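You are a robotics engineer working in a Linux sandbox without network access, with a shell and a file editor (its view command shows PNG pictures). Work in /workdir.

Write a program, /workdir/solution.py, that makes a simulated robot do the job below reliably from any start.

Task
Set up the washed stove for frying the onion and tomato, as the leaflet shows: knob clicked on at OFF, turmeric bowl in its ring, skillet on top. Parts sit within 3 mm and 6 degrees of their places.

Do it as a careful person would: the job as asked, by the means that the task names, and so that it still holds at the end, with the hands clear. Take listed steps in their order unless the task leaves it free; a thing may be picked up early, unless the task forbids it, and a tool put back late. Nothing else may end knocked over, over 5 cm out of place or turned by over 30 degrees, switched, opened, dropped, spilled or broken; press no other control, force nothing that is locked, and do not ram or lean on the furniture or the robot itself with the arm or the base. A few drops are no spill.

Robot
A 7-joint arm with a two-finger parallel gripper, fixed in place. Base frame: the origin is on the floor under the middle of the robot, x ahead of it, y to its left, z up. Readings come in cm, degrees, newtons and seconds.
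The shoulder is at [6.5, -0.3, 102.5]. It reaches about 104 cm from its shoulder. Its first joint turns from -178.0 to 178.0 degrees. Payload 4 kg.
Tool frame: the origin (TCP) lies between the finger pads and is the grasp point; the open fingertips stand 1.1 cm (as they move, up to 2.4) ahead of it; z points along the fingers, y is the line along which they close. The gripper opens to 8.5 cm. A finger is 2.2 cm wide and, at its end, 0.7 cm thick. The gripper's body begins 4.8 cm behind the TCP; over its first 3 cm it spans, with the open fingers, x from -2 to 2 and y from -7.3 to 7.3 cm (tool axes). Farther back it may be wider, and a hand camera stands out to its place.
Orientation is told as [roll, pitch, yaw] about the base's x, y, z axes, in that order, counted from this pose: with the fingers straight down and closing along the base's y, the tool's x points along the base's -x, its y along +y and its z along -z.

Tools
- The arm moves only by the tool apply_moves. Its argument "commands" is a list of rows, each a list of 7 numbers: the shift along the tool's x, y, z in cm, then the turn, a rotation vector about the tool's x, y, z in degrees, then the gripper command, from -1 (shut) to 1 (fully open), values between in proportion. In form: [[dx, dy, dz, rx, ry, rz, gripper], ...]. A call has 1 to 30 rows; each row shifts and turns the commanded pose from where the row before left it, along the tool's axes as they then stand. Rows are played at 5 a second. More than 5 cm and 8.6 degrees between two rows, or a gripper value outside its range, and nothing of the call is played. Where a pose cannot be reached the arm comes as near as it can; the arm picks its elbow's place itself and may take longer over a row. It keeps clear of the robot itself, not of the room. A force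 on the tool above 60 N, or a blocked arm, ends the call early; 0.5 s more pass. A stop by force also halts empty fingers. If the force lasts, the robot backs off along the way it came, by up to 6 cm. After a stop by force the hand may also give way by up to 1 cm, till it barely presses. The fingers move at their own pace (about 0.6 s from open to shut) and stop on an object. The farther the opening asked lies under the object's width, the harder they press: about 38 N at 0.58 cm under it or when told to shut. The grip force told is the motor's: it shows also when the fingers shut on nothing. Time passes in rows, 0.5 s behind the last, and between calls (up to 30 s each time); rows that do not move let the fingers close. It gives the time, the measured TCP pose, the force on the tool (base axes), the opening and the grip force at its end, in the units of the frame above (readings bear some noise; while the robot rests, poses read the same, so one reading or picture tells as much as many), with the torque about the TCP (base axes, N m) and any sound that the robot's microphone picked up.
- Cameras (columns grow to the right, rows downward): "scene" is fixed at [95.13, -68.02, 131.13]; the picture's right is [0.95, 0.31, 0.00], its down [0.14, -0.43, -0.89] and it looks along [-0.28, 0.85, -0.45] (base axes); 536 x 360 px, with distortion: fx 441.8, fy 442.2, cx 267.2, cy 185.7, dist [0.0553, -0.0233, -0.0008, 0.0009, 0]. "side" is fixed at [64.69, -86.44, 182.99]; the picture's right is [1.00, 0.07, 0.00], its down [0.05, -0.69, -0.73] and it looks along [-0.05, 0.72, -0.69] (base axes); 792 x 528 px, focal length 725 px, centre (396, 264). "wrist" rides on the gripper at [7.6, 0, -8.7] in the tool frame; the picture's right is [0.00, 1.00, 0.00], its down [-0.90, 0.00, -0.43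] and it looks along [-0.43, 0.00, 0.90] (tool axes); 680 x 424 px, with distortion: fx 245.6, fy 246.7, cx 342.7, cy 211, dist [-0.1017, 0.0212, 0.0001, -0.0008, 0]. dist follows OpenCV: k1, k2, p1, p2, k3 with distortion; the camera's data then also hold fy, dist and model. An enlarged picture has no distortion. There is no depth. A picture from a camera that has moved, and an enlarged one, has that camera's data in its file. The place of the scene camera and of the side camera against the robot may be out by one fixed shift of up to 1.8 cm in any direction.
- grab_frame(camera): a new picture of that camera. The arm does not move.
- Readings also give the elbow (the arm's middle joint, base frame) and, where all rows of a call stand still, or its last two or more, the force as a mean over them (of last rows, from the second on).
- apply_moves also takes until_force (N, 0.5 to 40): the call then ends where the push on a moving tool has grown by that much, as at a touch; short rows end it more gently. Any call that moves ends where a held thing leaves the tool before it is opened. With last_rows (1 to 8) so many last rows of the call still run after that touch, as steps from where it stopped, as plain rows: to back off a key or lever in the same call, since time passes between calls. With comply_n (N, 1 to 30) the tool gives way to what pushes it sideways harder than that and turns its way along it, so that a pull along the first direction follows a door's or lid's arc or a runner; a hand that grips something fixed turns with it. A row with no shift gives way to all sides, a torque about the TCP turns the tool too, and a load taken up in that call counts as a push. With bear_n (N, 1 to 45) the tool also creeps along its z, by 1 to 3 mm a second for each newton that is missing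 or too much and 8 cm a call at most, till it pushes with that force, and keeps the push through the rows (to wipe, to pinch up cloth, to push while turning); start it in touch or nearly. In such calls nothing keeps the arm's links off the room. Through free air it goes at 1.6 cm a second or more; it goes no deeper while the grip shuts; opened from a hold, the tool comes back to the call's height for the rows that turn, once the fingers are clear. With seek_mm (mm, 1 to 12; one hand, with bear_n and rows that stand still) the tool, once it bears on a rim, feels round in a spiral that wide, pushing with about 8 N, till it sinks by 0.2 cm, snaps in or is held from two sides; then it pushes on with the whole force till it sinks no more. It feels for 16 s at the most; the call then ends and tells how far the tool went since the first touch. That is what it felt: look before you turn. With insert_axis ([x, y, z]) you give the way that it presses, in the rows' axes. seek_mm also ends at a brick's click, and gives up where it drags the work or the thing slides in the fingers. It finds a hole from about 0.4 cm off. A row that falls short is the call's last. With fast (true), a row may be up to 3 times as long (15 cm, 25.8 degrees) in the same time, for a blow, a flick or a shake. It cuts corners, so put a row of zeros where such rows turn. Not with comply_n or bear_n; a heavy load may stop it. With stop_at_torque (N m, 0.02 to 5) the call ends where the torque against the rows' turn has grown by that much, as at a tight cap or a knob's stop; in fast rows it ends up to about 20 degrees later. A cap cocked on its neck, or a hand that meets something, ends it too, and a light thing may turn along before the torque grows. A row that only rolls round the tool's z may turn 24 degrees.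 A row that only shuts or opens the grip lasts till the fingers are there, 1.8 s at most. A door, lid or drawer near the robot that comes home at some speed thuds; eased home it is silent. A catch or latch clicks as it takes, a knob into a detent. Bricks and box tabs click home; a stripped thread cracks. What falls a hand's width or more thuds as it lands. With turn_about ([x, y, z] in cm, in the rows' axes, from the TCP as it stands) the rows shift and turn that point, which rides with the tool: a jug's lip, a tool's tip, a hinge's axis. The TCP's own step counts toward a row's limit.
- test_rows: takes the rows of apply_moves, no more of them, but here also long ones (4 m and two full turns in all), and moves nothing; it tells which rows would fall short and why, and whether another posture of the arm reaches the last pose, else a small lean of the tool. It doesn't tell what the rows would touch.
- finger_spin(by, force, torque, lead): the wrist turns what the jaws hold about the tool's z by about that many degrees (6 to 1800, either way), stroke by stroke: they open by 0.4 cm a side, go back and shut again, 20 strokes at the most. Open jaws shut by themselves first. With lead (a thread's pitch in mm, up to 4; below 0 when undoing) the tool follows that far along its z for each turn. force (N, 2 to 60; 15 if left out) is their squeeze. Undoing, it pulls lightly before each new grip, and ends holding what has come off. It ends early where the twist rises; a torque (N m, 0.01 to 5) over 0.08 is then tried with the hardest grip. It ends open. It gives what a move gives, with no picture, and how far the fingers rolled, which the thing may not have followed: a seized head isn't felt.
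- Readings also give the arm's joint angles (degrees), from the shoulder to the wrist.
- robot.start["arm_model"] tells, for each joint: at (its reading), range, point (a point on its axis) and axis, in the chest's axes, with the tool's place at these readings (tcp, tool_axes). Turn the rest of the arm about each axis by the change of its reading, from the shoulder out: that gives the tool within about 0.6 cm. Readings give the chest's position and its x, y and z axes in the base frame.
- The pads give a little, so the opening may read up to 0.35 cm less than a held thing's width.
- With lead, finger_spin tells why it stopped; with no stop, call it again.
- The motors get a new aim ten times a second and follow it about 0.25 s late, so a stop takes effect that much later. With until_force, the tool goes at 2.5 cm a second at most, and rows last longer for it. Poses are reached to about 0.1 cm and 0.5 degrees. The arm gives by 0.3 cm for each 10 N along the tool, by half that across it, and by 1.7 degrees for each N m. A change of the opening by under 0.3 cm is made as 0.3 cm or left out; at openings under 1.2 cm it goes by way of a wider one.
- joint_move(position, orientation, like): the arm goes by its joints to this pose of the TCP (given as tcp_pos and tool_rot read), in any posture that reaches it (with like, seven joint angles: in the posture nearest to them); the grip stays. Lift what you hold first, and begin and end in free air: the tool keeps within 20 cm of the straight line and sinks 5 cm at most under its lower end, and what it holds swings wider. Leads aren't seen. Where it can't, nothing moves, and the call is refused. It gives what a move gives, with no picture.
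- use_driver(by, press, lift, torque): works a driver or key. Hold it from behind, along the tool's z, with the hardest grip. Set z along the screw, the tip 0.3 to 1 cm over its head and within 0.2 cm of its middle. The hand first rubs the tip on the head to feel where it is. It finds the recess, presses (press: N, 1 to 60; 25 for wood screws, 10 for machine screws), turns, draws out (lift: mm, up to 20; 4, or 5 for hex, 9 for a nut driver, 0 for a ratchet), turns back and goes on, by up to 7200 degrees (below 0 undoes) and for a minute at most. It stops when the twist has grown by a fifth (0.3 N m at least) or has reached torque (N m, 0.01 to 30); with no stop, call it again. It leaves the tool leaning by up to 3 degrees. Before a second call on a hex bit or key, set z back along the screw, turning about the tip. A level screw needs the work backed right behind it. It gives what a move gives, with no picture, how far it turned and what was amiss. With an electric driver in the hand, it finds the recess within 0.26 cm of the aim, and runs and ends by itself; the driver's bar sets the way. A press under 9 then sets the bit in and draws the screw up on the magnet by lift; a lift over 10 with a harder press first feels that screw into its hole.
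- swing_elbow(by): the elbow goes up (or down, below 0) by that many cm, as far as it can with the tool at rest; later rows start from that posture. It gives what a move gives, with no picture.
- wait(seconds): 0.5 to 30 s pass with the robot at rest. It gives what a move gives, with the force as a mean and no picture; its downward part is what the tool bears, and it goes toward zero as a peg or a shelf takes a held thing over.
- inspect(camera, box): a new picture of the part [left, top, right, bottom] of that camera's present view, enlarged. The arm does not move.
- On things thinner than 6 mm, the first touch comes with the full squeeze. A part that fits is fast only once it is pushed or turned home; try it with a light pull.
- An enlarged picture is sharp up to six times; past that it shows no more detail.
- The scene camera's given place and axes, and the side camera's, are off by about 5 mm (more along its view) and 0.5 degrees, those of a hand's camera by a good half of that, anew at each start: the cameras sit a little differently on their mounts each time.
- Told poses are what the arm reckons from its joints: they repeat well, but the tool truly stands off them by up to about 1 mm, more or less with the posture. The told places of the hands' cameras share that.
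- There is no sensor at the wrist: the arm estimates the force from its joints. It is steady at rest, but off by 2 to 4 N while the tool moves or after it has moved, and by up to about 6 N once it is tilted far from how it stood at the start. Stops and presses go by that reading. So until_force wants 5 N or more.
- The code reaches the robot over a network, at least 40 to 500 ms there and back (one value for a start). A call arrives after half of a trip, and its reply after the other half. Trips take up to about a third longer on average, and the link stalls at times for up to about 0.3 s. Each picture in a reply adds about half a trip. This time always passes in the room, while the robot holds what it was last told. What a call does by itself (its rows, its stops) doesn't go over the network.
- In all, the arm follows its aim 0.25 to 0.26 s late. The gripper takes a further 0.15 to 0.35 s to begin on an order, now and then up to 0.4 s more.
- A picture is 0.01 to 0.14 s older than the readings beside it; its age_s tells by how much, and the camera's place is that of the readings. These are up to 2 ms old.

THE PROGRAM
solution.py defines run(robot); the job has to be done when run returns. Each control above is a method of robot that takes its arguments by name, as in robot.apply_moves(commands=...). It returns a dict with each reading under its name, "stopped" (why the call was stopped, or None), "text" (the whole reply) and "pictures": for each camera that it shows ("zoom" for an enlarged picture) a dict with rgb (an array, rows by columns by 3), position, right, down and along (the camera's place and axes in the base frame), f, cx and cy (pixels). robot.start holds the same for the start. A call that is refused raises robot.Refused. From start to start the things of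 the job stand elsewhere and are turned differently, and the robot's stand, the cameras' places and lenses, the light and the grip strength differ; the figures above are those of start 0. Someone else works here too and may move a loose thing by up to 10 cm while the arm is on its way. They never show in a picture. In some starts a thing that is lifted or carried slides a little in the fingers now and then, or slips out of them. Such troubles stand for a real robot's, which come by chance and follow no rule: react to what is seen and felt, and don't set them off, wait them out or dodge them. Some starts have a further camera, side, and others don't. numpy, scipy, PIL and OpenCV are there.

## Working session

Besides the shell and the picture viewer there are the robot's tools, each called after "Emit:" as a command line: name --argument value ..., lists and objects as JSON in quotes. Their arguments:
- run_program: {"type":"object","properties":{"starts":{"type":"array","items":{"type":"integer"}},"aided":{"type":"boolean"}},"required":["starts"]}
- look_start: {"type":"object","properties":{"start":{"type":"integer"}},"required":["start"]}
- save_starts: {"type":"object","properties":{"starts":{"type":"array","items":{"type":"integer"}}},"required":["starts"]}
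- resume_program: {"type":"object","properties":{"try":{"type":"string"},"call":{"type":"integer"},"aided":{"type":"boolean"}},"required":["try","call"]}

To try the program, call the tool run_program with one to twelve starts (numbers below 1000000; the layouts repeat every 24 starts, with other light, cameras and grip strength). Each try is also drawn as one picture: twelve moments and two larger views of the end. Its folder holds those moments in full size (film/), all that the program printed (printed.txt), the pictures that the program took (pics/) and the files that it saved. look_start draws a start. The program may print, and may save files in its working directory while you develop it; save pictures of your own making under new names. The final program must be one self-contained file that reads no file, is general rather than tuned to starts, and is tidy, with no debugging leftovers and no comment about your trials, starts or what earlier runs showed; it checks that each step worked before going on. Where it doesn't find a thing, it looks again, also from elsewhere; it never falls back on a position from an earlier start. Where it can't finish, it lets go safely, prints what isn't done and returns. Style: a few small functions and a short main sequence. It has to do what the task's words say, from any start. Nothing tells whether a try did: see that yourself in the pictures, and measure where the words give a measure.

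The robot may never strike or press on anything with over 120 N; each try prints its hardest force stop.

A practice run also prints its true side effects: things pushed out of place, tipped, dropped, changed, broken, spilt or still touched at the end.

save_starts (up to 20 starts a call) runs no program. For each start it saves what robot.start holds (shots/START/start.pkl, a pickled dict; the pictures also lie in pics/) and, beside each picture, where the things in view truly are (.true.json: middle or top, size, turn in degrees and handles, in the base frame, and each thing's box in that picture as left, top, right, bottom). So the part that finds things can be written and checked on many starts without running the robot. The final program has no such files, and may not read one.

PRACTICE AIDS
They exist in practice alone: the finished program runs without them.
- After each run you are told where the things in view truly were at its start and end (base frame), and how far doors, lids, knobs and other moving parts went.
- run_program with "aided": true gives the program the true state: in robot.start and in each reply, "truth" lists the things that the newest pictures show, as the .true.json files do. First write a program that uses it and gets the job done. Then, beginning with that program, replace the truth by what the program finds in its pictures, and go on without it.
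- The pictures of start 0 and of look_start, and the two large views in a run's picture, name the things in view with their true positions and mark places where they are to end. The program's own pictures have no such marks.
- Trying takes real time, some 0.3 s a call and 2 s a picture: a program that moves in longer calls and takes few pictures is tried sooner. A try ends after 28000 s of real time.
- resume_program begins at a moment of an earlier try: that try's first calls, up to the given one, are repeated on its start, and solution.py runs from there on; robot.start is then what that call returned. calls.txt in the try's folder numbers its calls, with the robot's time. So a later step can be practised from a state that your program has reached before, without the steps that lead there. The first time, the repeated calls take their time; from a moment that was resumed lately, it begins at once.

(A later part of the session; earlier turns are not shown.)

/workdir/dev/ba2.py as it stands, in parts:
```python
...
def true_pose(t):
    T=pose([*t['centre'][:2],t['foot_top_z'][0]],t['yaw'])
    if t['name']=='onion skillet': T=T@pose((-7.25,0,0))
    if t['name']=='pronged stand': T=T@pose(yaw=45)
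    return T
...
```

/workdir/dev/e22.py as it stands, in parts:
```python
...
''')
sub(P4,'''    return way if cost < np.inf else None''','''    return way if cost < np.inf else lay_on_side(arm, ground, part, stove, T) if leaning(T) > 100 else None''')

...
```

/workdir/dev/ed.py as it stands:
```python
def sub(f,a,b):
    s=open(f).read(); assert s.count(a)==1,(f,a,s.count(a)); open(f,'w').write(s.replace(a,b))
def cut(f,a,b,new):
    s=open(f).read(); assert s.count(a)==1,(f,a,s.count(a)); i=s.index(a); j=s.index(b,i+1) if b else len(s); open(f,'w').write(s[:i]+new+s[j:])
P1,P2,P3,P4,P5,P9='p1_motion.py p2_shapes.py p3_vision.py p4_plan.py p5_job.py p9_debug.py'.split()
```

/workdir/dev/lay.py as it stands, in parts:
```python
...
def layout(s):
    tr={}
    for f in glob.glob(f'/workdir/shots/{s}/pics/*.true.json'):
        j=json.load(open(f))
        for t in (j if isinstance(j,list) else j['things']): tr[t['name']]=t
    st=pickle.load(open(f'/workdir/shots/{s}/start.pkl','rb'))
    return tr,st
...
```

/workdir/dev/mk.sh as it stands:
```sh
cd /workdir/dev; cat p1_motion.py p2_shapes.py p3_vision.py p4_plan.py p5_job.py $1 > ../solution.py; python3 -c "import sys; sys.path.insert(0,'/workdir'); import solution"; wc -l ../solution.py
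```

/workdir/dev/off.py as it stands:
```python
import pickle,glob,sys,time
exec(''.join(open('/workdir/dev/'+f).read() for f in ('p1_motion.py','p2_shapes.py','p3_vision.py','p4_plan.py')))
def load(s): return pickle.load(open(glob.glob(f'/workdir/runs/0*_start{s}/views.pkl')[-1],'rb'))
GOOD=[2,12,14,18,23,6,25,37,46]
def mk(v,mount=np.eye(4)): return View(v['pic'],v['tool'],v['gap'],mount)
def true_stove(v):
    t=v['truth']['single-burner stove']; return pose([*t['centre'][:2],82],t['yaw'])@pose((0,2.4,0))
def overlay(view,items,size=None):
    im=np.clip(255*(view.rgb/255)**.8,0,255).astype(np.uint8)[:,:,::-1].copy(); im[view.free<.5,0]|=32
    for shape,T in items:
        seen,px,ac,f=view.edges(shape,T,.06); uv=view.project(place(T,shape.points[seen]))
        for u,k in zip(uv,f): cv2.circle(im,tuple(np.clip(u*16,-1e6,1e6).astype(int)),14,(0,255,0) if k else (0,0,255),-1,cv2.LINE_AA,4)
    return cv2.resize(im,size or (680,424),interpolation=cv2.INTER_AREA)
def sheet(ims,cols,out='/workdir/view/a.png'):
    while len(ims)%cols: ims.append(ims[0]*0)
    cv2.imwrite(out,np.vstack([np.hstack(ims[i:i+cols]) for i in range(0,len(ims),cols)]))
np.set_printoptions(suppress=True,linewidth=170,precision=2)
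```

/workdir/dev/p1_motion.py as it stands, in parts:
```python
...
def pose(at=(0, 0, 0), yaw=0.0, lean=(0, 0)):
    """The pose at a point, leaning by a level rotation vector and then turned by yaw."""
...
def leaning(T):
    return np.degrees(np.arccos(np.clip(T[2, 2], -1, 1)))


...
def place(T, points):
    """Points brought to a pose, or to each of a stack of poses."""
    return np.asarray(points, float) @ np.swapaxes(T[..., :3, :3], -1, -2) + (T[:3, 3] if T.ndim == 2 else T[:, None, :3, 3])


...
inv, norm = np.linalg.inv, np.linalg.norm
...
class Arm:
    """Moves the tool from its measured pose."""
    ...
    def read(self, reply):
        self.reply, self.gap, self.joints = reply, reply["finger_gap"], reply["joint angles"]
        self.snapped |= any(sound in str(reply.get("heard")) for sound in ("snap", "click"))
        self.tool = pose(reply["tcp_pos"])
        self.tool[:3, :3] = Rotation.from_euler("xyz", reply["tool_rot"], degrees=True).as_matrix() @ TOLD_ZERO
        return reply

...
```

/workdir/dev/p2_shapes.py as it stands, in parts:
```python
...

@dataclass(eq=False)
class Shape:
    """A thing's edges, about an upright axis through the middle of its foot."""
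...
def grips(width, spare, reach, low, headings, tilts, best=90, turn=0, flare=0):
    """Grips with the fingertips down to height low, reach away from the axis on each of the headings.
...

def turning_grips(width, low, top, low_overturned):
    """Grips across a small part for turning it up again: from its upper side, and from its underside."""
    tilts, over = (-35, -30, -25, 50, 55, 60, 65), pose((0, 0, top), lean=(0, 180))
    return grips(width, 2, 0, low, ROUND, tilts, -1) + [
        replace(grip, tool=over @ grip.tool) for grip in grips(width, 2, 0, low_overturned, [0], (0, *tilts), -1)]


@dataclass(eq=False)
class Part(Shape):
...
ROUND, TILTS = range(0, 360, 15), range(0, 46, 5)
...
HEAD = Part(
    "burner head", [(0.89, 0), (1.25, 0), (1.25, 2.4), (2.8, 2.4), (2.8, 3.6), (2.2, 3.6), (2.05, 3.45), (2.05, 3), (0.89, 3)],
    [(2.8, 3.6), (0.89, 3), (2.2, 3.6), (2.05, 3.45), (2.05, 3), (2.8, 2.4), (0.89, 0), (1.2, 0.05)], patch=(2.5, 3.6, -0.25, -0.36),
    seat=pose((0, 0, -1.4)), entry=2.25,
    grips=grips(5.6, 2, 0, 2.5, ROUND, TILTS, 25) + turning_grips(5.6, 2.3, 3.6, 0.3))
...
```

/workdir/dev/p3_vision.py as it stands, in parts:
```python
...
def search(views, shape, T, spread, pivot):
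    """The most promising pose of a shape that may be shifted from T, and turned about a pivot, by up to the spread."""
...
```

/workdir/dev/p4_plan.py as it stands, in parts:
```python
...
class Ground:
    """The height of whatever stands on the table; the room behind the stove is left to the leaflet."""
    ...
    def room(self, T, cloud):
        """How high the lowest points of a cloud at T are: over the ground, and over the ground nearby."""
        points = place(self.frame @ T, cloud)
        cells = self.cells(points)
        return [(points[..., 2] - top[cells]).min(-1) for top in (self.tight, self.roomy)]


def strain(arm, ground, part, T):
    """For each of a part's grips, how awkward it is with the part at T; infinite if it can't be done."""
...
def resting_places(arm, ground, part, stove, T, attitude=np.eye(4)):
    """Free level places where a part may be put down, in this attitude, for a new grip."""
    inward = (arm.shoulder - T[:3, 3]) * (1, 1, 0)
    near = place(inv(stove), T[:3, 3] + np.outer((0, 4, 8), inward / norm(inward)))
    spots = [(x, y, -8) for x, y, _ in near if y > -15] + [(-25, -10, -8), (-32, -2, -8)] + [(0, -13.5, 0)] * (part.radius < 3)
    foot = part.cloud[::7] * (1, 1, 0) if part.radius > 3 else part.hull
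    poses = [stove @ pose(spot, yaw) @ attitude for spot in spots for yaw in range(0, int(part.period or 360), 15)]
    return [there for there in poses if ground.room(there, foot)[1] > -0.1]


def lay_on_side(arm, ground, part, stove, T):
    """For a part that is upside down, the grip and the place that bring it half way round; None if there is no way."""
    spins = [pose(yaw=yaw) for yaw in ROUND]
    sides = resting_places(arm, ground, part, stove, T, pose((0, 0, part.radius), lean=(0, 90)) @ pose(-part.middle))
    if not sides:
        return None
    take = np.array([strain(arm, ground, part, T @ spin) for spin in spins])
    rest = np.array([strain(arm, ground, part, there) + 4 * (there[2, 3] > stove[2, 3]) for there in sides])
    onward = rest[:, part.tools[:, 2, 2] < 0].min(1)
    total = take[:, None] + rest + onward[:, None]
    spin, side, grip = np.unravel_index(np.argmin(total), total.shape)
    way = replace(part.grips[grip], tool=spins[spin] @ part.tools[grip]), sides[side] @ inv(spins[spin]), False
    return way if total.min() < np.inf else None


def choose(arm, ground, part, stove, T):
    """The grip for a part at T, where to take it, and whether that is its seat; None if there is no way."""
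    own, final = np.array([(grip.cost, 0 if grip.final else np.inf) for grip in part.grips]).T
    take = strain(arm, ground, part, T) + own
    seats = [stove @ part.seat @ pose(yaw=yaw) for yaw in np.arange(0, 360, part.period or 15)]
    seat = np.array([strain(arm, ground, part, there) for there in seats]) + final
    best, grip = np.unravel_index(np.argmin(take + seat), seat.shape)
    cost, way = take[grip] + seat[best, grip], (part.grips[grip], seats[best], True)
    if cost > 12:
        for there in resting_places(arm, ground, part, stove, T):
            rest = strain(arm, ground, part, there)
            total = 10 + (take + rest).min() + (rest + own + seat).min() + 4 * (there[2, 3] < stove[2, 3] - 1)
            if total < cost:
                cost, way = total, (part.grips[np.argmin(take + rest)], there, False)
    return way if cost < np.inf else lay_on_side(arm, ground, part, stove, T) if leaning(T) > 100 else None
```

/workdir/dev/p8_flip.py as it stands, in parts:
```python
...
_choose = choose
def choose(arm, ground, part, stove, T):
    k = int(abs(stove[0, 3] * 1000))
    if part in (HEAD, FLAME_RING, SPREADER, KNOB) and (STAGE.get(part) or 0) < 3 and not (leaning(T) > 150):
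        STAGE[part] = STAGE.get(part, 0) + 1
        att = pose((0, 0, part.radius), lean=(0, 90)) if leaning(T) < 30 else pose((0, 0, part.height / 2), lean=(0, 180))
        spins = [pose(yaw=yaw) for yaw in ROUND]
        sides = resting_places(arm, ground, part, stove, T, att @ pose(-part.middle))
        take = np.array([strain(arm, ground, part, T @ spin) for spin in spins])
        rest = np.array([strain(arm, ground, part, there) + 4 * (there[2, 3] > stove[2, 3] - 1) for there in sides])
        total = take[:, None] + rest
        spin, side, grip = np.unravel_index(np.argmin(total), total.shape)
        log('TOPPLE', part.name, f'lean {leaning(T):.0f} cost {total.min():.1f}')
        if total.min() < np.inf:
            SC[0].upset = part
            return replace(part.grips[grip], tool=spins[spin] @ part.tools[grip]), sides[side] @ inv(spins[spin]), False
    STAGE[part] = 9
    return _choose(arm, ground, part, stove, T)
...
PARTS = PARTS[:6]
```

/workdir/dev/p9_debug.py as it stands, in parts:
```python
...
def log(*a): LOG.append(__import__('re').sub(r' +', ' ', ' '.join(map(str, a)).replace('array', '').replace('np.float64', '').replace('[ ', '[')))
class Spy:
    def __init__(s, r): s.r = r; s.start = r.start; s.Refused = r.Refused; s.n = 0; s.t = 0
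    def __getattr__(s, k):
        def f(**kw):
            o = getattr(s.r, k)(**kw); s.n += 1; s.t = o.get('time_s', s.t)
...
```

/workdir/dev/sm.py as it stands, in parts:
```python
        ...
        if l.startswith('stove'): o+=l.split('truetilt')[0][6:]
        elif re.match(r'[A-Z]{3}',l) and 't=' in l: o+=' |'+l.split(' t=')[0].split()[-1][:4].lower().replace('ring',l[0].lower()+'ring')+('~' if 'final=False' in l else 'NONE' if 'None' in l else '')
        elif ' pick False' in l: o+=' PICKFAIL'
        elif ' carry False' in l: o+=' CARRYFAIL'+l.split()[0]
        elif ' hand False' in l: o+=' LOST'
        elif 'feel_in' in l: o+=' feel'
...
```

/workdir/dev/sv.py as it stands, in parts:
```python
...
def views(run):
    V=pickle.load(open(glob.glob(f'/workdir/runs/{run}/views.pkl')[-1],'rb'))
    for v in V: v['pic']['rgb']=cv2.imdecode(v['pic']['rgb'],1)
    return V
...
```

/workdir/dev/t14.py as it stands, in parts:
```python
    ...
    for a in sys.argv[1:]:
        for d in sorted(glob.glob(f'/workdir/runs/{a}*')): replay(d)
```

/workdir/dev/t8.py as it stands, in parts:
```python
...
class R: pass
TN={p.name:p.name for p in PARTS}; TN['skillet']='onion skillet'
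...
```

Emit:
run_program --starts '[4,12,14]' --aided true

```text
start 4: the program ran to its end; ended at 133 s after 58 calls; force stops 0; side effects: none; picture: runs/022_start4/film.png
truly, at the start (base frame, cm): single-burner stove middle [64.8, 28.7, 78.6], turned -46.0 degrees; drip ring middle [79.6, -11.4, 74.7], turned 98.0 degrees; burner head middle [39.1, 30.7, 75.8], turned -93.0 degrees; flame ring middle [28.2, 37.6, 74.7], turned 3.0 degrees; flame spreader middle [38.1, 41.3, 74.8], turned 105.0 degrees; pronged stand middle [47.0, 51.0, 76.7], turned -40.0 degrees; turmeric bowl middle [64.5, 1.4, 75.3], turned 111.0 degrees; onion skillet middle [95.0, 9.6, 76.8], turned -43.0 degrees; gas knob middle [32.9, 64.1, 75.3], turned -117.0 degrees; tamarind drum middle [-32.1, 33.5, 127.0], turned 55.0 degrees
truly, at the end (base frame, cm): single-burner stove middle [64.8, 28.7, 78.6], turned -46.0 degrees; drip ring middle [66.6, 30.3, 82.7], turned 138.0 degrees; burner head middle [39.1, 30.7, 75.8], turned -93.0 degrees; flame ring middle [28.2, 37.6, 74.7], turned 3.0 degrees; flame spreader middle [38.1, 41.3, 74.8], turned 105.0 degrees; pronged stand middle [47.0, 51.0, 76.7], turned -40.0 degrees; turmeric bowl middle [64.5, 1.4, 75.3], turned 111.0 degrees; onion skillet middle [95.0, 9.6, 76.8], turned -43.0 degrees; gas knob middle [32.9, 64.1, 75.3], turned -117.0 degrees
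) or (None,) * 3
                          ~~~~~~^^^^^^^^^^^^^^^^^^^^^^^^^^^^^^^^^^^^^^^^^^^^^^^^^^^^
  File "solution.py", line 1274, in choose
    sides = resting_places(arm, ground, part, stove, T, att @ pose(-part.middle))
  File "solution.py", line 768, in resting_places
    spots = [(x, y, -8) for x, y, _ in near if y > -15] + [(-25, -10, -8), (-32, -2, -8)] + [(0, -13.5, 0)] * (part.radius < 3)
                                                                                            ~~~~~~~~~~~~~~~~^~~~~~~~~~~~~~~~~~~
TypeError: can't multiply sequence by non-int of type 'numpy.bool'

start 12: the program ran to its end; ended at 119 s after 65 calls; force stops 0; side effects: none; picture: runs/022_start12/film.png
truly, at the start (base frame, cm): single-burner stove middle [59.0, 31.6, 78.6], turned -44.0 degrees; drip ring middle [80.0, -5.0, 74.7], turned -135.0 degrees; burner head middle [38.1, 37.3, 75.8], turned -146.0 degrees; flame ring middle [23.3, 42.3, 74.7], turned -159.0 degrees; flame spreader middle [23.0, 61.3, 74.8], turned -27.0 degrees; pronged stand middle [42.8, 54.3, 76.7], turned -35.0 degrees; turmeric bowl middle [71.2, 6.9, 75.3], turned -171.0 degrees; onion skillet middle [95.8, 17.3, 76.8], turned 38.0 degrees; gas knob middle [14.2, 53.6, 75.3], turned 38.0 degrees
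truly, at the end (base frame, cm): single-burner stove middle [59.0, 31.6, 78.6], turned -44.0 degrees; drip ring middle [60.7, 33.3, 82.7], turned -93.0 degrees; burner head middle [38.1, 37.3, 75.8], turned -146.0 degrees; flame ring middle [23.3, 42.3, 74.7], turned -159.0 degrees; flame spreader middle [23.0, 61.3, 74.8], turned -27.0 degrees; pronged stand middle [42.8, 54.3, 76.7], turned -35.0 degrees; turmeric bowl middle [71.2, 6.9, 75.3], turned -171.0 degrees; onion skillet middle [95.8, 17.3, 76.8], turned 38.0 degrees; gas knob middle [14.2, 53.6, 75.3], turned 38.0 degrees
) or (None,) * 3
                          ~~~~~~^^^^^^^^^^^^^^^^^^^^^^^^^^^^^^^^^^^^^^^^^^^^^^^^^^^^
  File "solution.py", line 1274, in choose
    sides = resting_places(arm, ground, part, stove, T, att @ pose(-part.middle))
  File "solution.py", line 768, in resting_places
    spots = [(x, y, -8) for x, y, _ in near if y > -15] + [(-25, -10, -8), (-32, -2, -8)] + [(0, -13.5, 0)] * (part.radius < 3)
                                                                                            ~~~~~~~~~~~~~~~~^~~~~~~~~~~~~~~~~~~
TypeError: can't multiply sequence by non-int of type 'numpy.bool'

start 14: the program ran to its end; ended at 112 s after 59 calls; force stops 0; side effects: none; picture: runs/022_start14/film.png
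truly, at the start (base frame, cm): single-burner stove middle [52.2, 25.8, 78.6], turned -36.0 degrees; drip ring middle [72.0, -11.3, 74.7], turned 79.0 degrees; burner head middle [7.2, 53.7, 75.8], turned -35.0 degrees; flame ring middle [24.0, 43.4, 74.7], turned 40.0 degrees; flame spreader middle [23.7, 66.5, 74.8], turned -178.0 degrees; pronged stand middle [38.1, 57.2, 76.7], turned -130.0 degrees; turmeric bowl middle [57.5, -0.1, 75.3], turned -134.0 degrees; onion skillet middle [88.0, 9.9, 76.8], turned -42.0 degrees; gas knob middle [16.0, 47.4, 75.3], turned -175.0 degrees
truly, at the end (base frame, cm): single-burner stove middle [52.2, 25.8, 78.6], turned -36.0 degrees; drip ring middle [53.7, 27.8, 82.7], turned 152.0 degrees; burner head middle [7.2, 53.7, 75.8], turned -35.0 degrees; flame ring middle [24.0, 43.4, 74.7], turned 40.0 degrees; flame spreader middle [23.7, 66.5, 74.8], turned -178.0 degrees; pronged stand middle [38.1, 57.2, 76.7], turned -130.0 degrees; turmeric bowl middle [57.5, -0.1, 75.3], turned -134.0 degrees; onion skillet middle [88.0, 9.9, 76.8], turned -42.0 degrees; gas knob middle [16.0, 47.4, 75.3], turned -175.0 degrees
) or (None,) * 3
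                          ~~~~~~^^^^^^^^^^^^^^^^^^^^^^^^^^^^^^^^^^^^^^^^^^^^^^^^^^^^
  File "solution.py", line 1274, in choose
    sides = resting_places(arm, ground, part, stove, T, att @ pose(-part.middle))
  File "solution.py", line 768, in resting_places
    spots = [(x, y, -8) for x, y, _ in near if y > -15] + [(-25, -10, -8), (-32, -2, -8)] + [(0, -13.5, 0)] * (part.radius < 3)
                                                                                            ~~~~~~~~~~~~~~~~^~~~~~~~~~~~~~~~~~~
TypeError: can't multiply sequence by non-int of type 'numpy.bool'
```

```bash
cd /workdir/dev && cat > e24.py <<'E'
from ed import *
cut(P4,'    spots = [(x, y, -8)','    poses = [stove','''    spots = [(x, y, -8) for x, y, _ in near if y > -15] + [(-25, -10, -8), (-32, -2, -8)]
    if part.radius < 3:
        spots.append((0, -13.5, 0))
    foot = np.vstack([part.cloud[::7], part.hull])
''')
E
python3 e24.py; sh mk.sh "p9_debug.py p8_flip.py"; cat t8.py | head -30; cat lay.py
```

```text
1295 ../solution.py
from lay import *
class R: pass
TN={p.name:p.name for p in PARTS}; TN['skillet']='onion skillet'
def desc(arm,g,T): 
    t=T@g.tool; return f"{arm.twist(t):4.0f}/{np.degrees(np.arccos(-t[2,2])):2.0f}"
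def sim(s,rng=None):
    tr,st=layout(s); r=R(); r.start=st; arm=Arm(r); S=true_stove({'truth':tr})
    places={p:true_pose(tr[TN[p.name]]) for p in PARTS}; o=f'{s:2d}'
    for p in PARTS:
        T=places.pop(p); g=Ground(S,places); o+=' |'
        for k in range(3):
            w=choose(arm,g,p,S,T)
            if w is None: o+=' NONE'; break
            o+=desc(arm,w[0],T)+('>'+desc(arm,w[0],w[1]).split('/')[0].strip() if w[2] else '~'+str(round(w[1][2,3]))); T=w[1]
            if w[2]: break
        places[p]=S@p.seat
    return o
if __name__=='__main__':
    for s in range(24): print(sim(s))
from ba2 import *
import json
def layout(s):
    tr={}
    for f in glob.glob(f'/workdir/shots/{s}/pics/*.true.json'):
        j=json.load(open(f))
        for t in (j if isinstance(j,list) else j['things']): tr[t['name']]=t
    st=pickle.load(open(f'/workdir/shots/{s}/start.pkl','rb'))
    return tr,st
if __name__=='__main__':
  for s in range(24):
    tr,st=layout(s); S=true_stove({'truth':tr}); sh=np.add(st["chest position"], st["arm_model"]["point"][1])
    o=f'{s:2d} sh{sh.round(0)} r{norm(S[:2,3]-sh[:2]):.0f} b{np.degrees(np.arctan2(S[1,3],S[0,3]-6.5)):.0f} y{angles(S)[0]:.0f} |'
    for n in ['burner head','flame ring','flame spreader','gas knob','pronged stand','turmeric bowl','drip ring','onion skillet']:
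        if n not in tr: o+=' -- '; continue
        T=true_pose(tr[n]); p=place(inv(S),T[:3,3]); o+=f' {p[0]:4.0f},{p[1]:3.0f} r{norm(T[:2,3]-sh[:2]):.0f}'
    print(o, [k for k in tr if 'leaf' in k or 'sheet' in k])
  print(st['arm_model']['range'], tr.keys())
```

```bash
cd /workdir/dev && cat > t24.py <<'E'
from t8 import *
from multiprocessing import Pool
def job(s):
    rng=np.random.default_rng(s)
    tr,st=layout(s); r=R(); r.start=st; arm=Arm(r); S=true_stove({'truth':tr})
    places={p:true_pose(tr[TN[p.name]]) for p in PARTS}; o=f'{s:2d}'; t0=time.process_time()
    for p in PARTS[:6]:
        T0=places.pop(p); g=Ground(S,places)
        if p.radius<3:
          o+=' |'+p.name.split()[-1][:2]
          for lean in (54 if p is HEAD else 90,180):
            for _ in range(50):
                f=rng.uniform(0,.7); T=pose(T0[:3,3]*(1-f)+f*S[:3,3]+np.r_[rng.normal(0,2,2),0],rng.uniform(0,360),(0,lean))@pose(yaw=rng.uniform(0,360))@pose(-p.middle)
                T[2,3]-=g.room(T,p.hull)[0]
                if min(abs(place(T,p.hull)[:,2].min()-z) for z in (74,82))<.01: break
            q=place(inv(S),T[:3,3]); o+=f' {lean}:'
            for k in range(4):
                w=choose(arm,g,p,S,T)
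                if w is None: o+=f'NONE({q[0]:.0f},{q[1]:.0f})'; break
                T=w[1]; o+='S' if w[2] else 's' if leaning(T)>45 else 'u'
                if w[2]: break
        places[p]=S@p.seat
    return o+f' {time.process_time()-t0:.0f}s'
if __name__=='__main__':
    for o in Pool(2).map(job,range(0,24,2)): print(o)
E
time python3 t24.py
```

```text
 0 |he 54:S 180:suS |ri 90:uS 180:suS |sp 90:NONE(-31,-16) 180:suS |kn 90:uS 180:suS 4s
 2 |he 54:uS 180:sS |ri 90:NONE(-18,-12) 180:suS |sp 90:NONE(-9,-7) 180:suS |kn 90:uS 180:suS 3s
 4 |he 54:S 180:sS |ri 90:uS 180:suS |sp 90:uS 180:suS |kn 90:uS 180:suS 4s
 6 |he 54:S 180:suS |ri 90:uS 180:suS |sp 90:NONE(-27,-10) 180:suS |kn 90:NONE(-20,9) 180:suS 5s
 8 |he 54:uS 180:suS |ri 90:NONE(-22,-6) 180:suS |sp 90:uS 180:suS |kn 90:uS 180:suS 5s
10 |he 54:uS 180:sS |ri 90:uS 180:suS |sp 90:NONE(-44,-3) 180:suS |kn 90:NONE(-25,1) 180:suS 4s
12 |he 54:S 180:sS |ri 90:NONE(-18,-12) 180:suS |sp 90:NONE(-20,-6) 180:suS |kn 90:NONE(-45,-14) 180:suS 4s
14 |he 54:uS 180:NONE(-27,-3) |ri 90:NONE(-23,-3) 180:NONE(-22,-3) |sp 90:NONE(-43,11) 180:NONE(-15,3) |kn 90:NONE(-34,-3) 180:NONE(-35,-2) 4s
16 |he 54:S 180:suS |ri 90:uS 180:suS |sp 90:uS 180:suS |kn 90:NONE(-23,-6) 180:suS 6s
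18 |he 54:uS 180:suS |ri 90:uS 180:suS |sp 90:NONE(-34,21) 180:NONE(-34,20) |kn 90:NONE(-22,-6) 180:suS 5s
20 |he 54:uS 180:suS |ri 90:uS 180:suS |sp 90:uS 180:suS |kn 90:NONE(-19,-1) 180:suS 6s
22 |he 54:uS 180:sS |ri 90:uS 180:suS |sp 90:NONE(-24,-6) 180:suS |kn 90:NONE(-24,-6) 180:suS 4s
real	0m28.422s
user	0m55.120s
sys	0m0.292s
```

```bash
cd /workdir/dev && cat > e25.py <<'E'
from ed import *
cut(P2,'def turning_grips','@dataclass(eq=False)\nclass Part','''def turning_grips(width, low, top, low_overturned):
    """Grips across a small part from all round, for turning it up again after a fall."""
    over = pose((0, 0, top), lean=(0, 180))
    return grips(width, 2, 0, low, [0], range(-90, 91, 15), -1) + [
        replace(grip, tool=over @ grip.tool) for grip in grips(width, 2, 0, low_overturned, [0], range(-75, 76, 15), -1)]


''')
sub(P4,'''[(-25, -10, -8), (-32, -2, -8)]''','''[(x, y, -8) for x in (-23, -32, -41) for y in (-12, -2)]''')
cut(P4,'def lay_on_side','def choose','''def turn_up(arm, ground, part, stove, T):
    """The grip and place that bring a toppled part upright, or else onto its side so that the next move can."""
    def strains(poses):
        return np.reshape([strain(arm, ground, part, there) for there in poses], (-1, len(part.grips)))

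    spins = [pose(yaw=np.degrees(np.arctan2(T[2, 1], T[2, 0])) + yaw) for yaw in ROUND]
    upright = resting_places(arm, ground, part, stove, T)
    sides = [there for lean in (90, -90) for there in resting_places(
        arm, ground, part, stove, T, pose((0, 0, part.radius), lean=(0, lean)) @ pose(-part.middle))]
    take, up, side = strains([T @ spin for spin in spins]), strains(upright), strains(sides)
    onward = (side + up.min(0, initial=np.inf)).min(1) + [30 + 5 * (there[2, 3] > stove[2, 3]) for there in sides]
    total = take[:, None] + np.vstack([up, side + onward[:, None]])
    if not np.isfinite(total).any():
        return None
    spin, rest, grip = np.unravel_index(np.argmin(total), total.shape)
    return replace(part.grips[grip], tool=spins[spin] @ part.tools[grip]), (upright + sides)[rest] @ inv(spins[spin]), False


''')
sub(P4,'''    return way if cost < np.inf else lay_on_side(arm, ground, part, stove, T) if leaning(T) > 100 else None''','''    return way if cost < np.inf else None''')
sub(P4,'''if there is no way."""
    own, final''','''if there is no way."""
    if part.radius < 3 and leaning(T) > 30:
        return turn_up(arm, ground, part, stove, T)
    own, final''')
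E
python3 e25.py; sh mk.sh "p9_debug.py p8_flip.py"; time python3 t24.py; python3 t8.py | cut -c1-150 | grep -c NONE
```

```text
1300 ../solution.py
 0 |he 54:uS 180:suS |ri 90:uS 180:suS |sp 90:suS 180:suS |kn 90:uS 180:suS 9s
 2 |he 54:uS 180:suS |ri 90:uS 180:suS |sp 90:suS 180:suS |kn 90:uuS 180:suuS 8s
 4 |he 54:uS 180:suS |ri 90:uS 180:suS |sp 90:NONE(-15,-5) 180:suS |kn 90:uS 180:suS 8s
 6 |he 54:uS 180:suS |ri 90:uS 180:suS |sp 90:uS 180:suS |kn 90:suS 180:suuS 9s
 8 |he 54:suS 180:suS |ri 90:uS 180:suS |sp 90:uS 180:suS |kn 90:uS 180:suS 10s
10 |he 54:uS 180:suS |ri 90:uS 180:suS |sp 90:suS 180:suS |kn 90:uS 180:suuS 8s
12 |he 54:uS 180:suS |ri 90:uS 180:suS |sp 90:suS 180:suS |kn 90:uuS 180:suS 10s
14 |he 54:uS 180:suS |ri 90:uS 180:suS |sp 90:ssuS 180:suS |kn 90:uS 180:suS 13s
16 |he 54:uS 180:suS |ri 90:uS 180:suS |sp 90:uS 180:suS |kn 90:suS 180:suS 10s
18 |he 54:uS 180:suS |ri 90:uS 180:suS |sp 90:NONE(-34,21) 180:suS |kn 90:uuS 180:suS 8s
20 |he 54:uS 180:suS |ri 90:uS 180:suS |sp 90:uS 180:suS |kn 90:suS 180:suuS 10s
22 |he 54:uS 180:suS |ri 90:uS 180:suS |sp 90:suS 180:suS |kn 90:suS 180:suuS 8s
0
real	1m0.653s
user	1m52.490s
sys	0m0.832s
/workdir/dev/t8.py:5: RuntimeWarning: invalid value encountered in arccos
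  t=T@g.tool; return f"{arm.twist(t):4.0f}/{np.degrees(np.arccos(-t[2,2])):2.0f}"
```

Emit:
run_program --starts '[4,12,14]' --aided true

```text
start 4: the program ran to its end; ended at 2840 s after 973 calls; force stops 1, the hardest at 64 N; side effects: none; picture: runs/023_start4/film.png
truly, at the start (base frame, cm): single-burner stove middle [64.8, 28.7, 78.6], turned -46.0 degrees; drip ring middle [79.6, -11.4, 74.7], turned 98.0 degrees; burner head middle [39.1, 30.7, 75.8], turned -93.0 degrees; flame ring middle [28.2, 37.6, 74.7], turned 3.0 degrees; flame spreader middle [38.1, 41.3, 74.8], turned 105.0 degrees; pronged stand middle [47.0, 51.0, 76.7], turned -40.0 degrees; turmeric bowl middle [64.5, 1.4, 75.3], turned 111.0 degrees; onion skillet middle [95.0, 9.6, 76.8], turned -43.0 degrees; gas knob middle [32.9, 64.1, 75.3], turned -117.0 degrees; tamarind drum middle [-32.1, 33.5, 127.0], turned 55.0 degrees
truly, at the end (base frame, cm): single-burner stove middle [64.9, 28.7, 78.6], turned -46.0 degrees; drip ring middle [66.0, 29.9, 83.3], turned 145.0 degrees; burner head middle [66.6, 30.3, 82.4], turned -79.0 degrees; flame ring middle [66.6, 30.3, 84.4], turned 1.0 degrees; flame spreader middle [66.6, 30.3, 85.4], turned -28.0 degrees; pronged stand middle [66.6, 30.4, 84.7], turned 133.0 degrees; turmeric bowl middle [64.5, 1.4, 75.3], turned 111.0 degrees; onion skillet middle [94.3, 11.2, 76.8], turned -67.0 degrees; gas knob middle [61.9, 14.5, 83.5], turned -47.0 degrees
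The stove is set up.

start 12: the program ran to its end; ended at 3098 s after 1099 calls; force stops 0; side effects: none; picture: runs/023_start12/film.png
truly, at the start (base frame, cm): single-burner stove middle [59.0, 31.6, 78.6], turned -44.0 degrees; drip ring middle [80.0, -5.0, 74.7], turned -135.0 degrees; burner head middle [38.1, 37.3, 75.8], turned -146.0 degrees; flame ring middle [23.3, 42.3, 74.7], turned -159.0 degrees; flame spreader middle [23.0, 61.3, 74.8], turned -27.0 degrees; pronged stand middle [42.8, 54.3, 76.7], turned -35.0 degrees; turmeric bowl middle [71.2, 6.9, 75.3], turned -171.0 degrees; onion skillet middle [95.8, 17.3, 76.8], turned 38.0 degrees; gas knob middle [14.2, 53.6, 75.3], turned 38.0 degrees
truly, at the end (base frame, cm): single-burner stove middle [59.6, 32.5, 78.6], turned -49.0 degrees; drip ring middle [61.5, 34.0, 82.7], turned -123.0 degrees; burner head middle [61.5, 34.1, 82.4], turned -45.0 degrees; flame ring middle [61.6, 34.1, 84.4], turned -143.0 degrees; flame spreader middle [61.6, 34.1, 85.4], turned 19.0 degrees; pronged stand middle [62.1, 33.0, 85.0], turned 129.0 degrees; turmeric bowl middle [71.2, 6.9, 75.3], turned -171.0 degrees; onion skillet middle [95.8, 17.3, 76.8], turned 38.0 degrees; gas knob middle [33.6, 46.9, 75.9], turned -24.0 degrees
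Not in place: gas knob

start 14: the program ran to its end; ended at 905 s after 353 calls; force stops 0; side effects: none; picture: runs/023_start14/film.png
truly, at the start (base frame, cm): single-burner stove middle [52.2, 25.8, 78.6], turned -36.0 degrees; drip ring middle [72.0, -11.3, 74.7], turned 79.0 degrees; burner head middle [7.2, 53.7, 75.8], turned -35.0 degrees; flame ring middle [24.0, 43.4, 74.7], turned 40.0 degrees; flame spreader middle [23.7, 66.5, 74.8], turned -178.0 degrees; pronged stand middle [38.1, 57.2, 76.7], turned -130.0 degrees; turmeric bowl middle [57.5, -0.1, 75.3], turned -134.0 degrees; onion skillet middle [88.0, 9.9, 76.8], turned -42.0 degrees; gas knob middle [16.0, 47.4, 75.3], turned -175.0 degrees
truly, at the end (base frame, cm): single-burner stove middle [52.2, 25.8, 78.6], turned -36.0 degrees; drip ring middle [53.7, 27.7, 82.7], turned 150.0 degrees; burner head middle [53.6, 27.7, 82.4], turned 9.0 degrees; flame ring middle [20.9, 37.2, 74.8], turned 19.0 degrees; flame spreader middle [23.7, 66.5, 74.8], turned -178.0 degrees; pronged stand middle [38.1, 57.2, 76.7], turned -130.0 degrees; turmeric bowl middle [57.5, -0.1, 75.3], turned -134.0 degrees; onion skillet middle [88.0, 9.9, 76.8], turned -42.0 degrees; gas knob middle [16.0, 47.4, 75.3], turned -175.0 degrees
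Not in place: flame ring, flame spreader, pronged stand, gas knob
```

```bash
cd /workdir/dev && cat > lg.py <<'E'
import sys,re
# compact log of a run: lg.py 023_start4 [from-call to-call]
L=open(f'/workdir/runs/{sys.argv[1]}/log.txt').read().split('\n'); a,b=(int(sys.argv[2]),int(sys.argv[3])) if len(sys.argv)>2 else (0,1e9); n=0; o=''
for l in L:
    m=re.search(r'#(\d+)',l); n=int(m.group(1)) if m else n
    if not a<=n<=b: continue
    if l.startswith('TOPPLE'): o+=' TOP'
    elif re.match(r'[A-Z]{3}',l) and 't=' in l: o+=f"\n#{n} {l.split(' t=')[0].split()[-1][:4]} "+re.sub(r'.*t=\d+ ','',l).replace('final=','')[:40].replace('twist','tw').replace('tilt','t').replace('False','~').replace('True','S')
    elif 'rummage' in l: m=re.search(r'v(\d+) q=(\S+) lean (\d+) \(?(\d+)?',l); o+=f" R(v{m[1]} {m[2]} {m[3]}/{m[4]})"
    elif ' pick ' in l: m=re.search(r'pick (\w+) v(\d+) q=([\d.]+)',l); o+=f" {'pick' if m[1]=='True' else 'PICKFAIL'}(v{m[2]} {m[3]})"
    elif 'shut' in l: o+=' shut'+l.split()[-1]
    elif ' carry False' in l: o+=' CARRYFAIL'
    elif ' hand False' in l: o+=' LOST'
    elif ' hand ' in l: o+=' h'+re.search(r'q=0?([\d.]+)',l)[1]
    elif ' put ' in l: o+=' put'+('' if 'True' in l else 'FAIL')+re.search(r'\[\S+ +\S+ +(\S+)',l)[1]
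    elif 'survey' in l: o+=' s'
    elif 'seated' in l: o+=' SEAT'+l.split()[2]
    elif 'MOVED' in l: o+=' MOVED'
    elif 'left the tool' in l: o+=' SLIP'
    elif 'SHORT' in l: o+=f' SHORT#{n}'
    elif 'JOINTS' in l: o+=' J'
    elif 'touch' in l: o+=' t'
    elif 'feel_in' in l: o+=' feel'
    elif 'DROPPED' in l: o+=' DROPPED'
    elif re.match(r' #\d+ (row|after|in|the)',l): o+=' ['+l[:70]+']'
print(re.sub(r'( J)+',' J',o))
E
python3 lg.py 023_start4; python3 lg.py 023_start14
```

```text
 J s s s s
#34 RING S tw -2>7 t 32 PICKFAIL(v22 0.18) s
#40 RING S tw -22>7 t 32 shut0.33 pick(v25 0.94) h.88 h.90 put0.3 SEATTrue s TOP shut5.61 pick(v34 0.97) h.94 h.92 put-0.03 R(v41 0.27 88/90) R(v44 0.51 178/90) R(v47 0.24 115/90) s s s R(v58 0.17 96/90) R(v61 0.20 90/90) R(v64 0.52 178/90) TOP shut5.57 pick(v65 0.73) h.85 h.85 put-0.04 R(v72 0.98 179/180)
#161 HEAD ~ tw -121>-81 t 120 shut5.57 pick(v73 0.92) h.98 h.96 t put0.02 R(v80 0.83 53/54)
#195 HEAD ~ tw -57>-3 t 30 shut5.57 pick(v81 0.84) h.84 h.87 put-0.01 J R(v88 0.95 0/0)
#229 HEAD S tw -2>2 t 0 shut5.61 pick(v89 0.98) h.94 h.93 h.96 t put0.13 SEATTrue s TOP shut5.63 pick(v98 0.98) h.91 h.92 t put0.04 R(v105 0.93 89/90) TOP shut5.61 pick(v106 0.94) h.98 h.99 t put-0.16 R(v113 0.98 180/180)
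#324 RING ~ tw -120>-80 t 120 shut5.72 pick(v114 0.99) h.97 h.89 t put0. R(v121 0.89 90/90)
#356 RING ~ tw -111>16 t 30 shut5.76 pick(v122 0.91) J h.87 J h.87 t put-0.03 J R(v129 0.95 1/0)
#390 RING S tw -7>2 t 0 shut5.81 pick(v130 0.92) h.93 h.92 put0.05 SEATTrue s TOP shut2.97 pick(v138 0.98) h1.00 h1.00 put0.07 J R(v145 0.48 91/90) R(v148 0.84 92/90) TOP shut2.97 pick(v149 0.92) h.94 h.96 t putFAIL-1.14 t R(v156 0.93 176/180)
#490 SPRE ~ tw -131>-80 t 120 shut2.97 pick(v157 0.97) h.96 h.96 put-0.03 R(v164 0.51 99/90) R(v167 0.61 96/90)
#529 SPRE None R(v172 0.53 89/90) R(v175 0.26 89/90) R(v178 0.54 97/90) s s s s s s s s s s R(v196 0.54 100/90) R(v199 0.45 65/90) R(v202 0.32 91/90) R(v207 0.57 90/90) R(v210 0.48 87/90) R(v213 0.51 107/90) R(v218 0.91 91/90)
#611 SPRE ~ tw -121>-3 t 30 shut2.99 pick(v219 1.00) h.92 h.92 put-0.03 R(v226 0.99 1/0)
#704 SPRE S tw -2>2 t 0 shut2.99 pick(v227 0.91) h.84 h.91 put0.12 SEATTrue s
#752 STAN S tw 47>-31 t 0 shut0.40 pick(v235 0.93) shut0.00 DROPPED R(v240 0.67 37/38)
#765 STAN S tw 30>-31 t 0 shut0.40 pick(v241 0.92) h.82 h.83 t put0.11 SEATTrue s TOP shut3.76 pick(v249 0.93) h.96 h.95 put0.07 J R(v256 0.71 87/86) TOP [ #843 row 6: the force on the tool passed its limit at 64 N (the readi] t PICKFAIL(v257 0.75) R(v262 0.77 86/86) TOP t PICKFAIL(v263 0.54) R(v268 0.33 120/86) R(v271 0.73 86/86)
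#875 KNOB ~ tw 40>105 t 45 shut3.81 pick(v272 0.91) h.96 h.96 t put0.18 R(v279 0.82 1/0)
#915 KNOB S tw 87>29 t 0 shut1.08 pick(v280 0.89) h.84 h.80 h.82 t put0.08 SEATTrue
 s s s
#32 RING S tw 15>42 t 32 shut0.42 pick(v20 0.92) h.91 h.87 put0.3 J SEATTrue s TOP shut5.55 pick(v28 0.91) h.98 h.95 t put0.01 J R(v35 0.74 54/54) TOP
#78 HEAD ~ tw -2>0 t 5 J shut5.59 pick(v36 0.94) h.93 h.89 t put0.03 R(v43 0.84 1/0)
#109 HEAD S tw -8>-7 t 0 shut5.40 pick(v44 0.90) h.94 h.94 t [ #140 row 10: it sank and bears again, or is held from two sides F=[-0] feel put-0.02 SEATTrue s TOP shut5.78 pick(v52 0.97) h.88 h.91 t put-0.05 R(v59 0.78 91/90) TOP shut5.62 pick(v60 0.94) h.97 h.95 h.97 t put-0.07 R(v68 0.86 179/180)
#209 RING None R(v73 0.93 180/180)
#209 RING None R(v78 0.88 179/180)
#209 RING None R(v83 0.89 180/180)
#209 RING None R(v88 0.97 180/180)
#209 RING None R(v93 0.93 180/180)
#209 RING None R(v98 0.95 179/180)
#209 RING None R(v103 0.91 180/180)
#209 RING None R(v108 0.92 180/180)
#209 RING None R(v113 0.93 180/180)
#209 RING None
```

```bash
cd /workdir/dev && python3 lg.py 023_start12 | cut -c1-420; cat > mv.py <<'E'
from off import *
for a in sys.argv[1:]:
  for d in sorted(glob.glob(f'/workdir/runs/{a}')):
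    V=pickle.load(open(d+'/views.pkl','rb')); last={}; o=[]; cur=''
    for i,v in enumerate(V):
        if ':' in v['name'] and v['name'].split(':')[1]: cur=v['name'].split(':')[1].replace('skillet','onion skillet')
        for n,t in v['truth'].items():
            q=np.array(t['centre'])
            if n in last and n!=cur and norm(q-last[n][0])>0.35: o.append(f"v{last[n][1]}-{i} #{v['n']} while {cur[-8:]}: {n} {q-last[n][0]}")
            if n not in last or t is not last[n][2]: last[n]=(q,i,t)
    print(d[-12:],*o,sep='\n  ')
E
python3 mv.py 023_start4 023_start12
```

```text
 s s s
#30 RING S tw -0>-22 t 32 shut0.28 pick(v19 0.84) h.77 h.76 put0.3 SEATTrue s s s TOP shut5.52 pick(v30 0.96) h.97 h.96 put-0.01 J R(v37 0.89 54/54) TOP
#84 HEAD ~ tw 29>8 t 15 shut5.59 pick(v38 0.95) h.93 h.94 t put0.06 R(v45 0.86 1/0)
#116 HEAD S tw 6>-1 t 0 shut5.59 pick(v46 0.97) h.94 h.94 t put0.1 SEATTrue s TOP shut5.75 pick(v55 0.98) h.88 h.89 t put0.02 R(v62 0.80 90/90) TOP shut5.73 pick(v63 0.98) h.93 h.92 t put-0.15 R(v70 0.96 180/179)
#210 RING ~ tw -102>-78 t 135 shut5.73 pick(v71 0.94) h.94 h.93 t put0.04 R(v78 0.84 89/90)
#243 RING ~ tw -126>2 t 30 shut5.68 pick(v79 0.91) h.91 h.88 t put0.24 J R(v86 0.90 1/0)
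#281 RING S tw 3>-1 t 0 shut5.68 pick(v87 0.93) h.90 h.90 t put0.11 SEATTrue s TOP shut2.97 pick(v95 0.95) h1.00 h.94 put0.06 J R(v102 0.50 101/90) R(v105 0.73 92/90) TOP shut2.99 pick(v106 0.90) h.90 h.92 t putFAIL-1.26 t R(v113 0.93 177/179)
#383 SPRE ~ tw -97>-68 t 120 shut2.99 pick(v114 0.92) h.98 h.96 t put-0.01 R(v121 0.52 101/90) R(v124 0.89 91/90)
#420 SPRE ~ tw -112>2 t 30 shut2.97 pick(v125 1.00) h.91 h.91 put0.15 J R(v132 0.92 3/0)
#467 SPRE S tw 3>-1 t 0 shut2.97 pick(v133 0.82) h1.00 h.97 put0.04 SEATTrue s
#507 STAN S tw 47>-34 t 0 shut0.39 pick(v142 0.89) shut0.00 DROPPED R(v147 0.75 38/38)
#518 STAN S tw 25>-34 t 0 shut0.39 pick(v148 0.85) h.72 h.71 t put0.11 SEATTrue s TOP shut3.75 pick(v156 0.87) h.89 h.89 h.89 t put0.06 J R(v164 0.73 86/86) TOP shut3.75 pick(v165 0.86) J h.97 [ #614 row 3: the arm was blocked (forearm on something outside) F=[3.8] h1.00 [ #619 row 3: the arm was blocked (forearm on something outside) F=[3.8] [ #623 row 3: the arm was blocked (forearm on something outside) F=[3.4] h1
#671 KNOB ~ tw -6>-116 t 150 shut3.80 pick(v182 0.73) h.56 h.56 put0.13 R(v189 0.75 133/133)
#706 KNOB ~ tw -45>1 t 105 shut3.80 pick(v190 0.81) h.80 h.81 t putFAIL-0.01 t R(v197 0.22 170/90) R(v200 0.08 166/90) R(v203 0.13 117/90) s s s s s s s s s s R(v222 0.53 94/90) R(v225 0.13 175/90) R(v228 0.20 90/90) R(v233 0.22 170/90) R(v236 0.22 118/90) R(v239 0.24 125/90) R(v244 0.35 89/90) R(v247 0.37 78/90) R(v250 0.18 135/90) R(v255 0.17 168/90) R(v258 0.24 132/90) R(v261 0.13 133/90) R(v266 0.28 122/90) R(v26
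s/023_start4
  v25-26 #49 while rip ring: onion skillet [-0.7  1.6  0. ]
  v257-258 #853 while gas knob: drip ring [-0.6 -0.5  0.6]
/023_start12
  v167-168 #625 while gas knob: pronged stand [ 0.  -0.4  0.1]
  v168-169 #641 while gas knob: single-burner stove [0.5 1.2 0. ]
  v168-169 #641 while gas knob: drip ring [0.7 1.  0. ]
  v168-169 #641 while gas knob: burner head [0.7 1.  0. ]
  v168-169 #641 while gas knob: flame ring [0.7 1.  0. ]
  v168-169 #641 while gas knob: flame spreader [0.7 1.  0. ]
  v168-169 #641 while gas knob: pronged stand [1.4 0.3 0.1]
```

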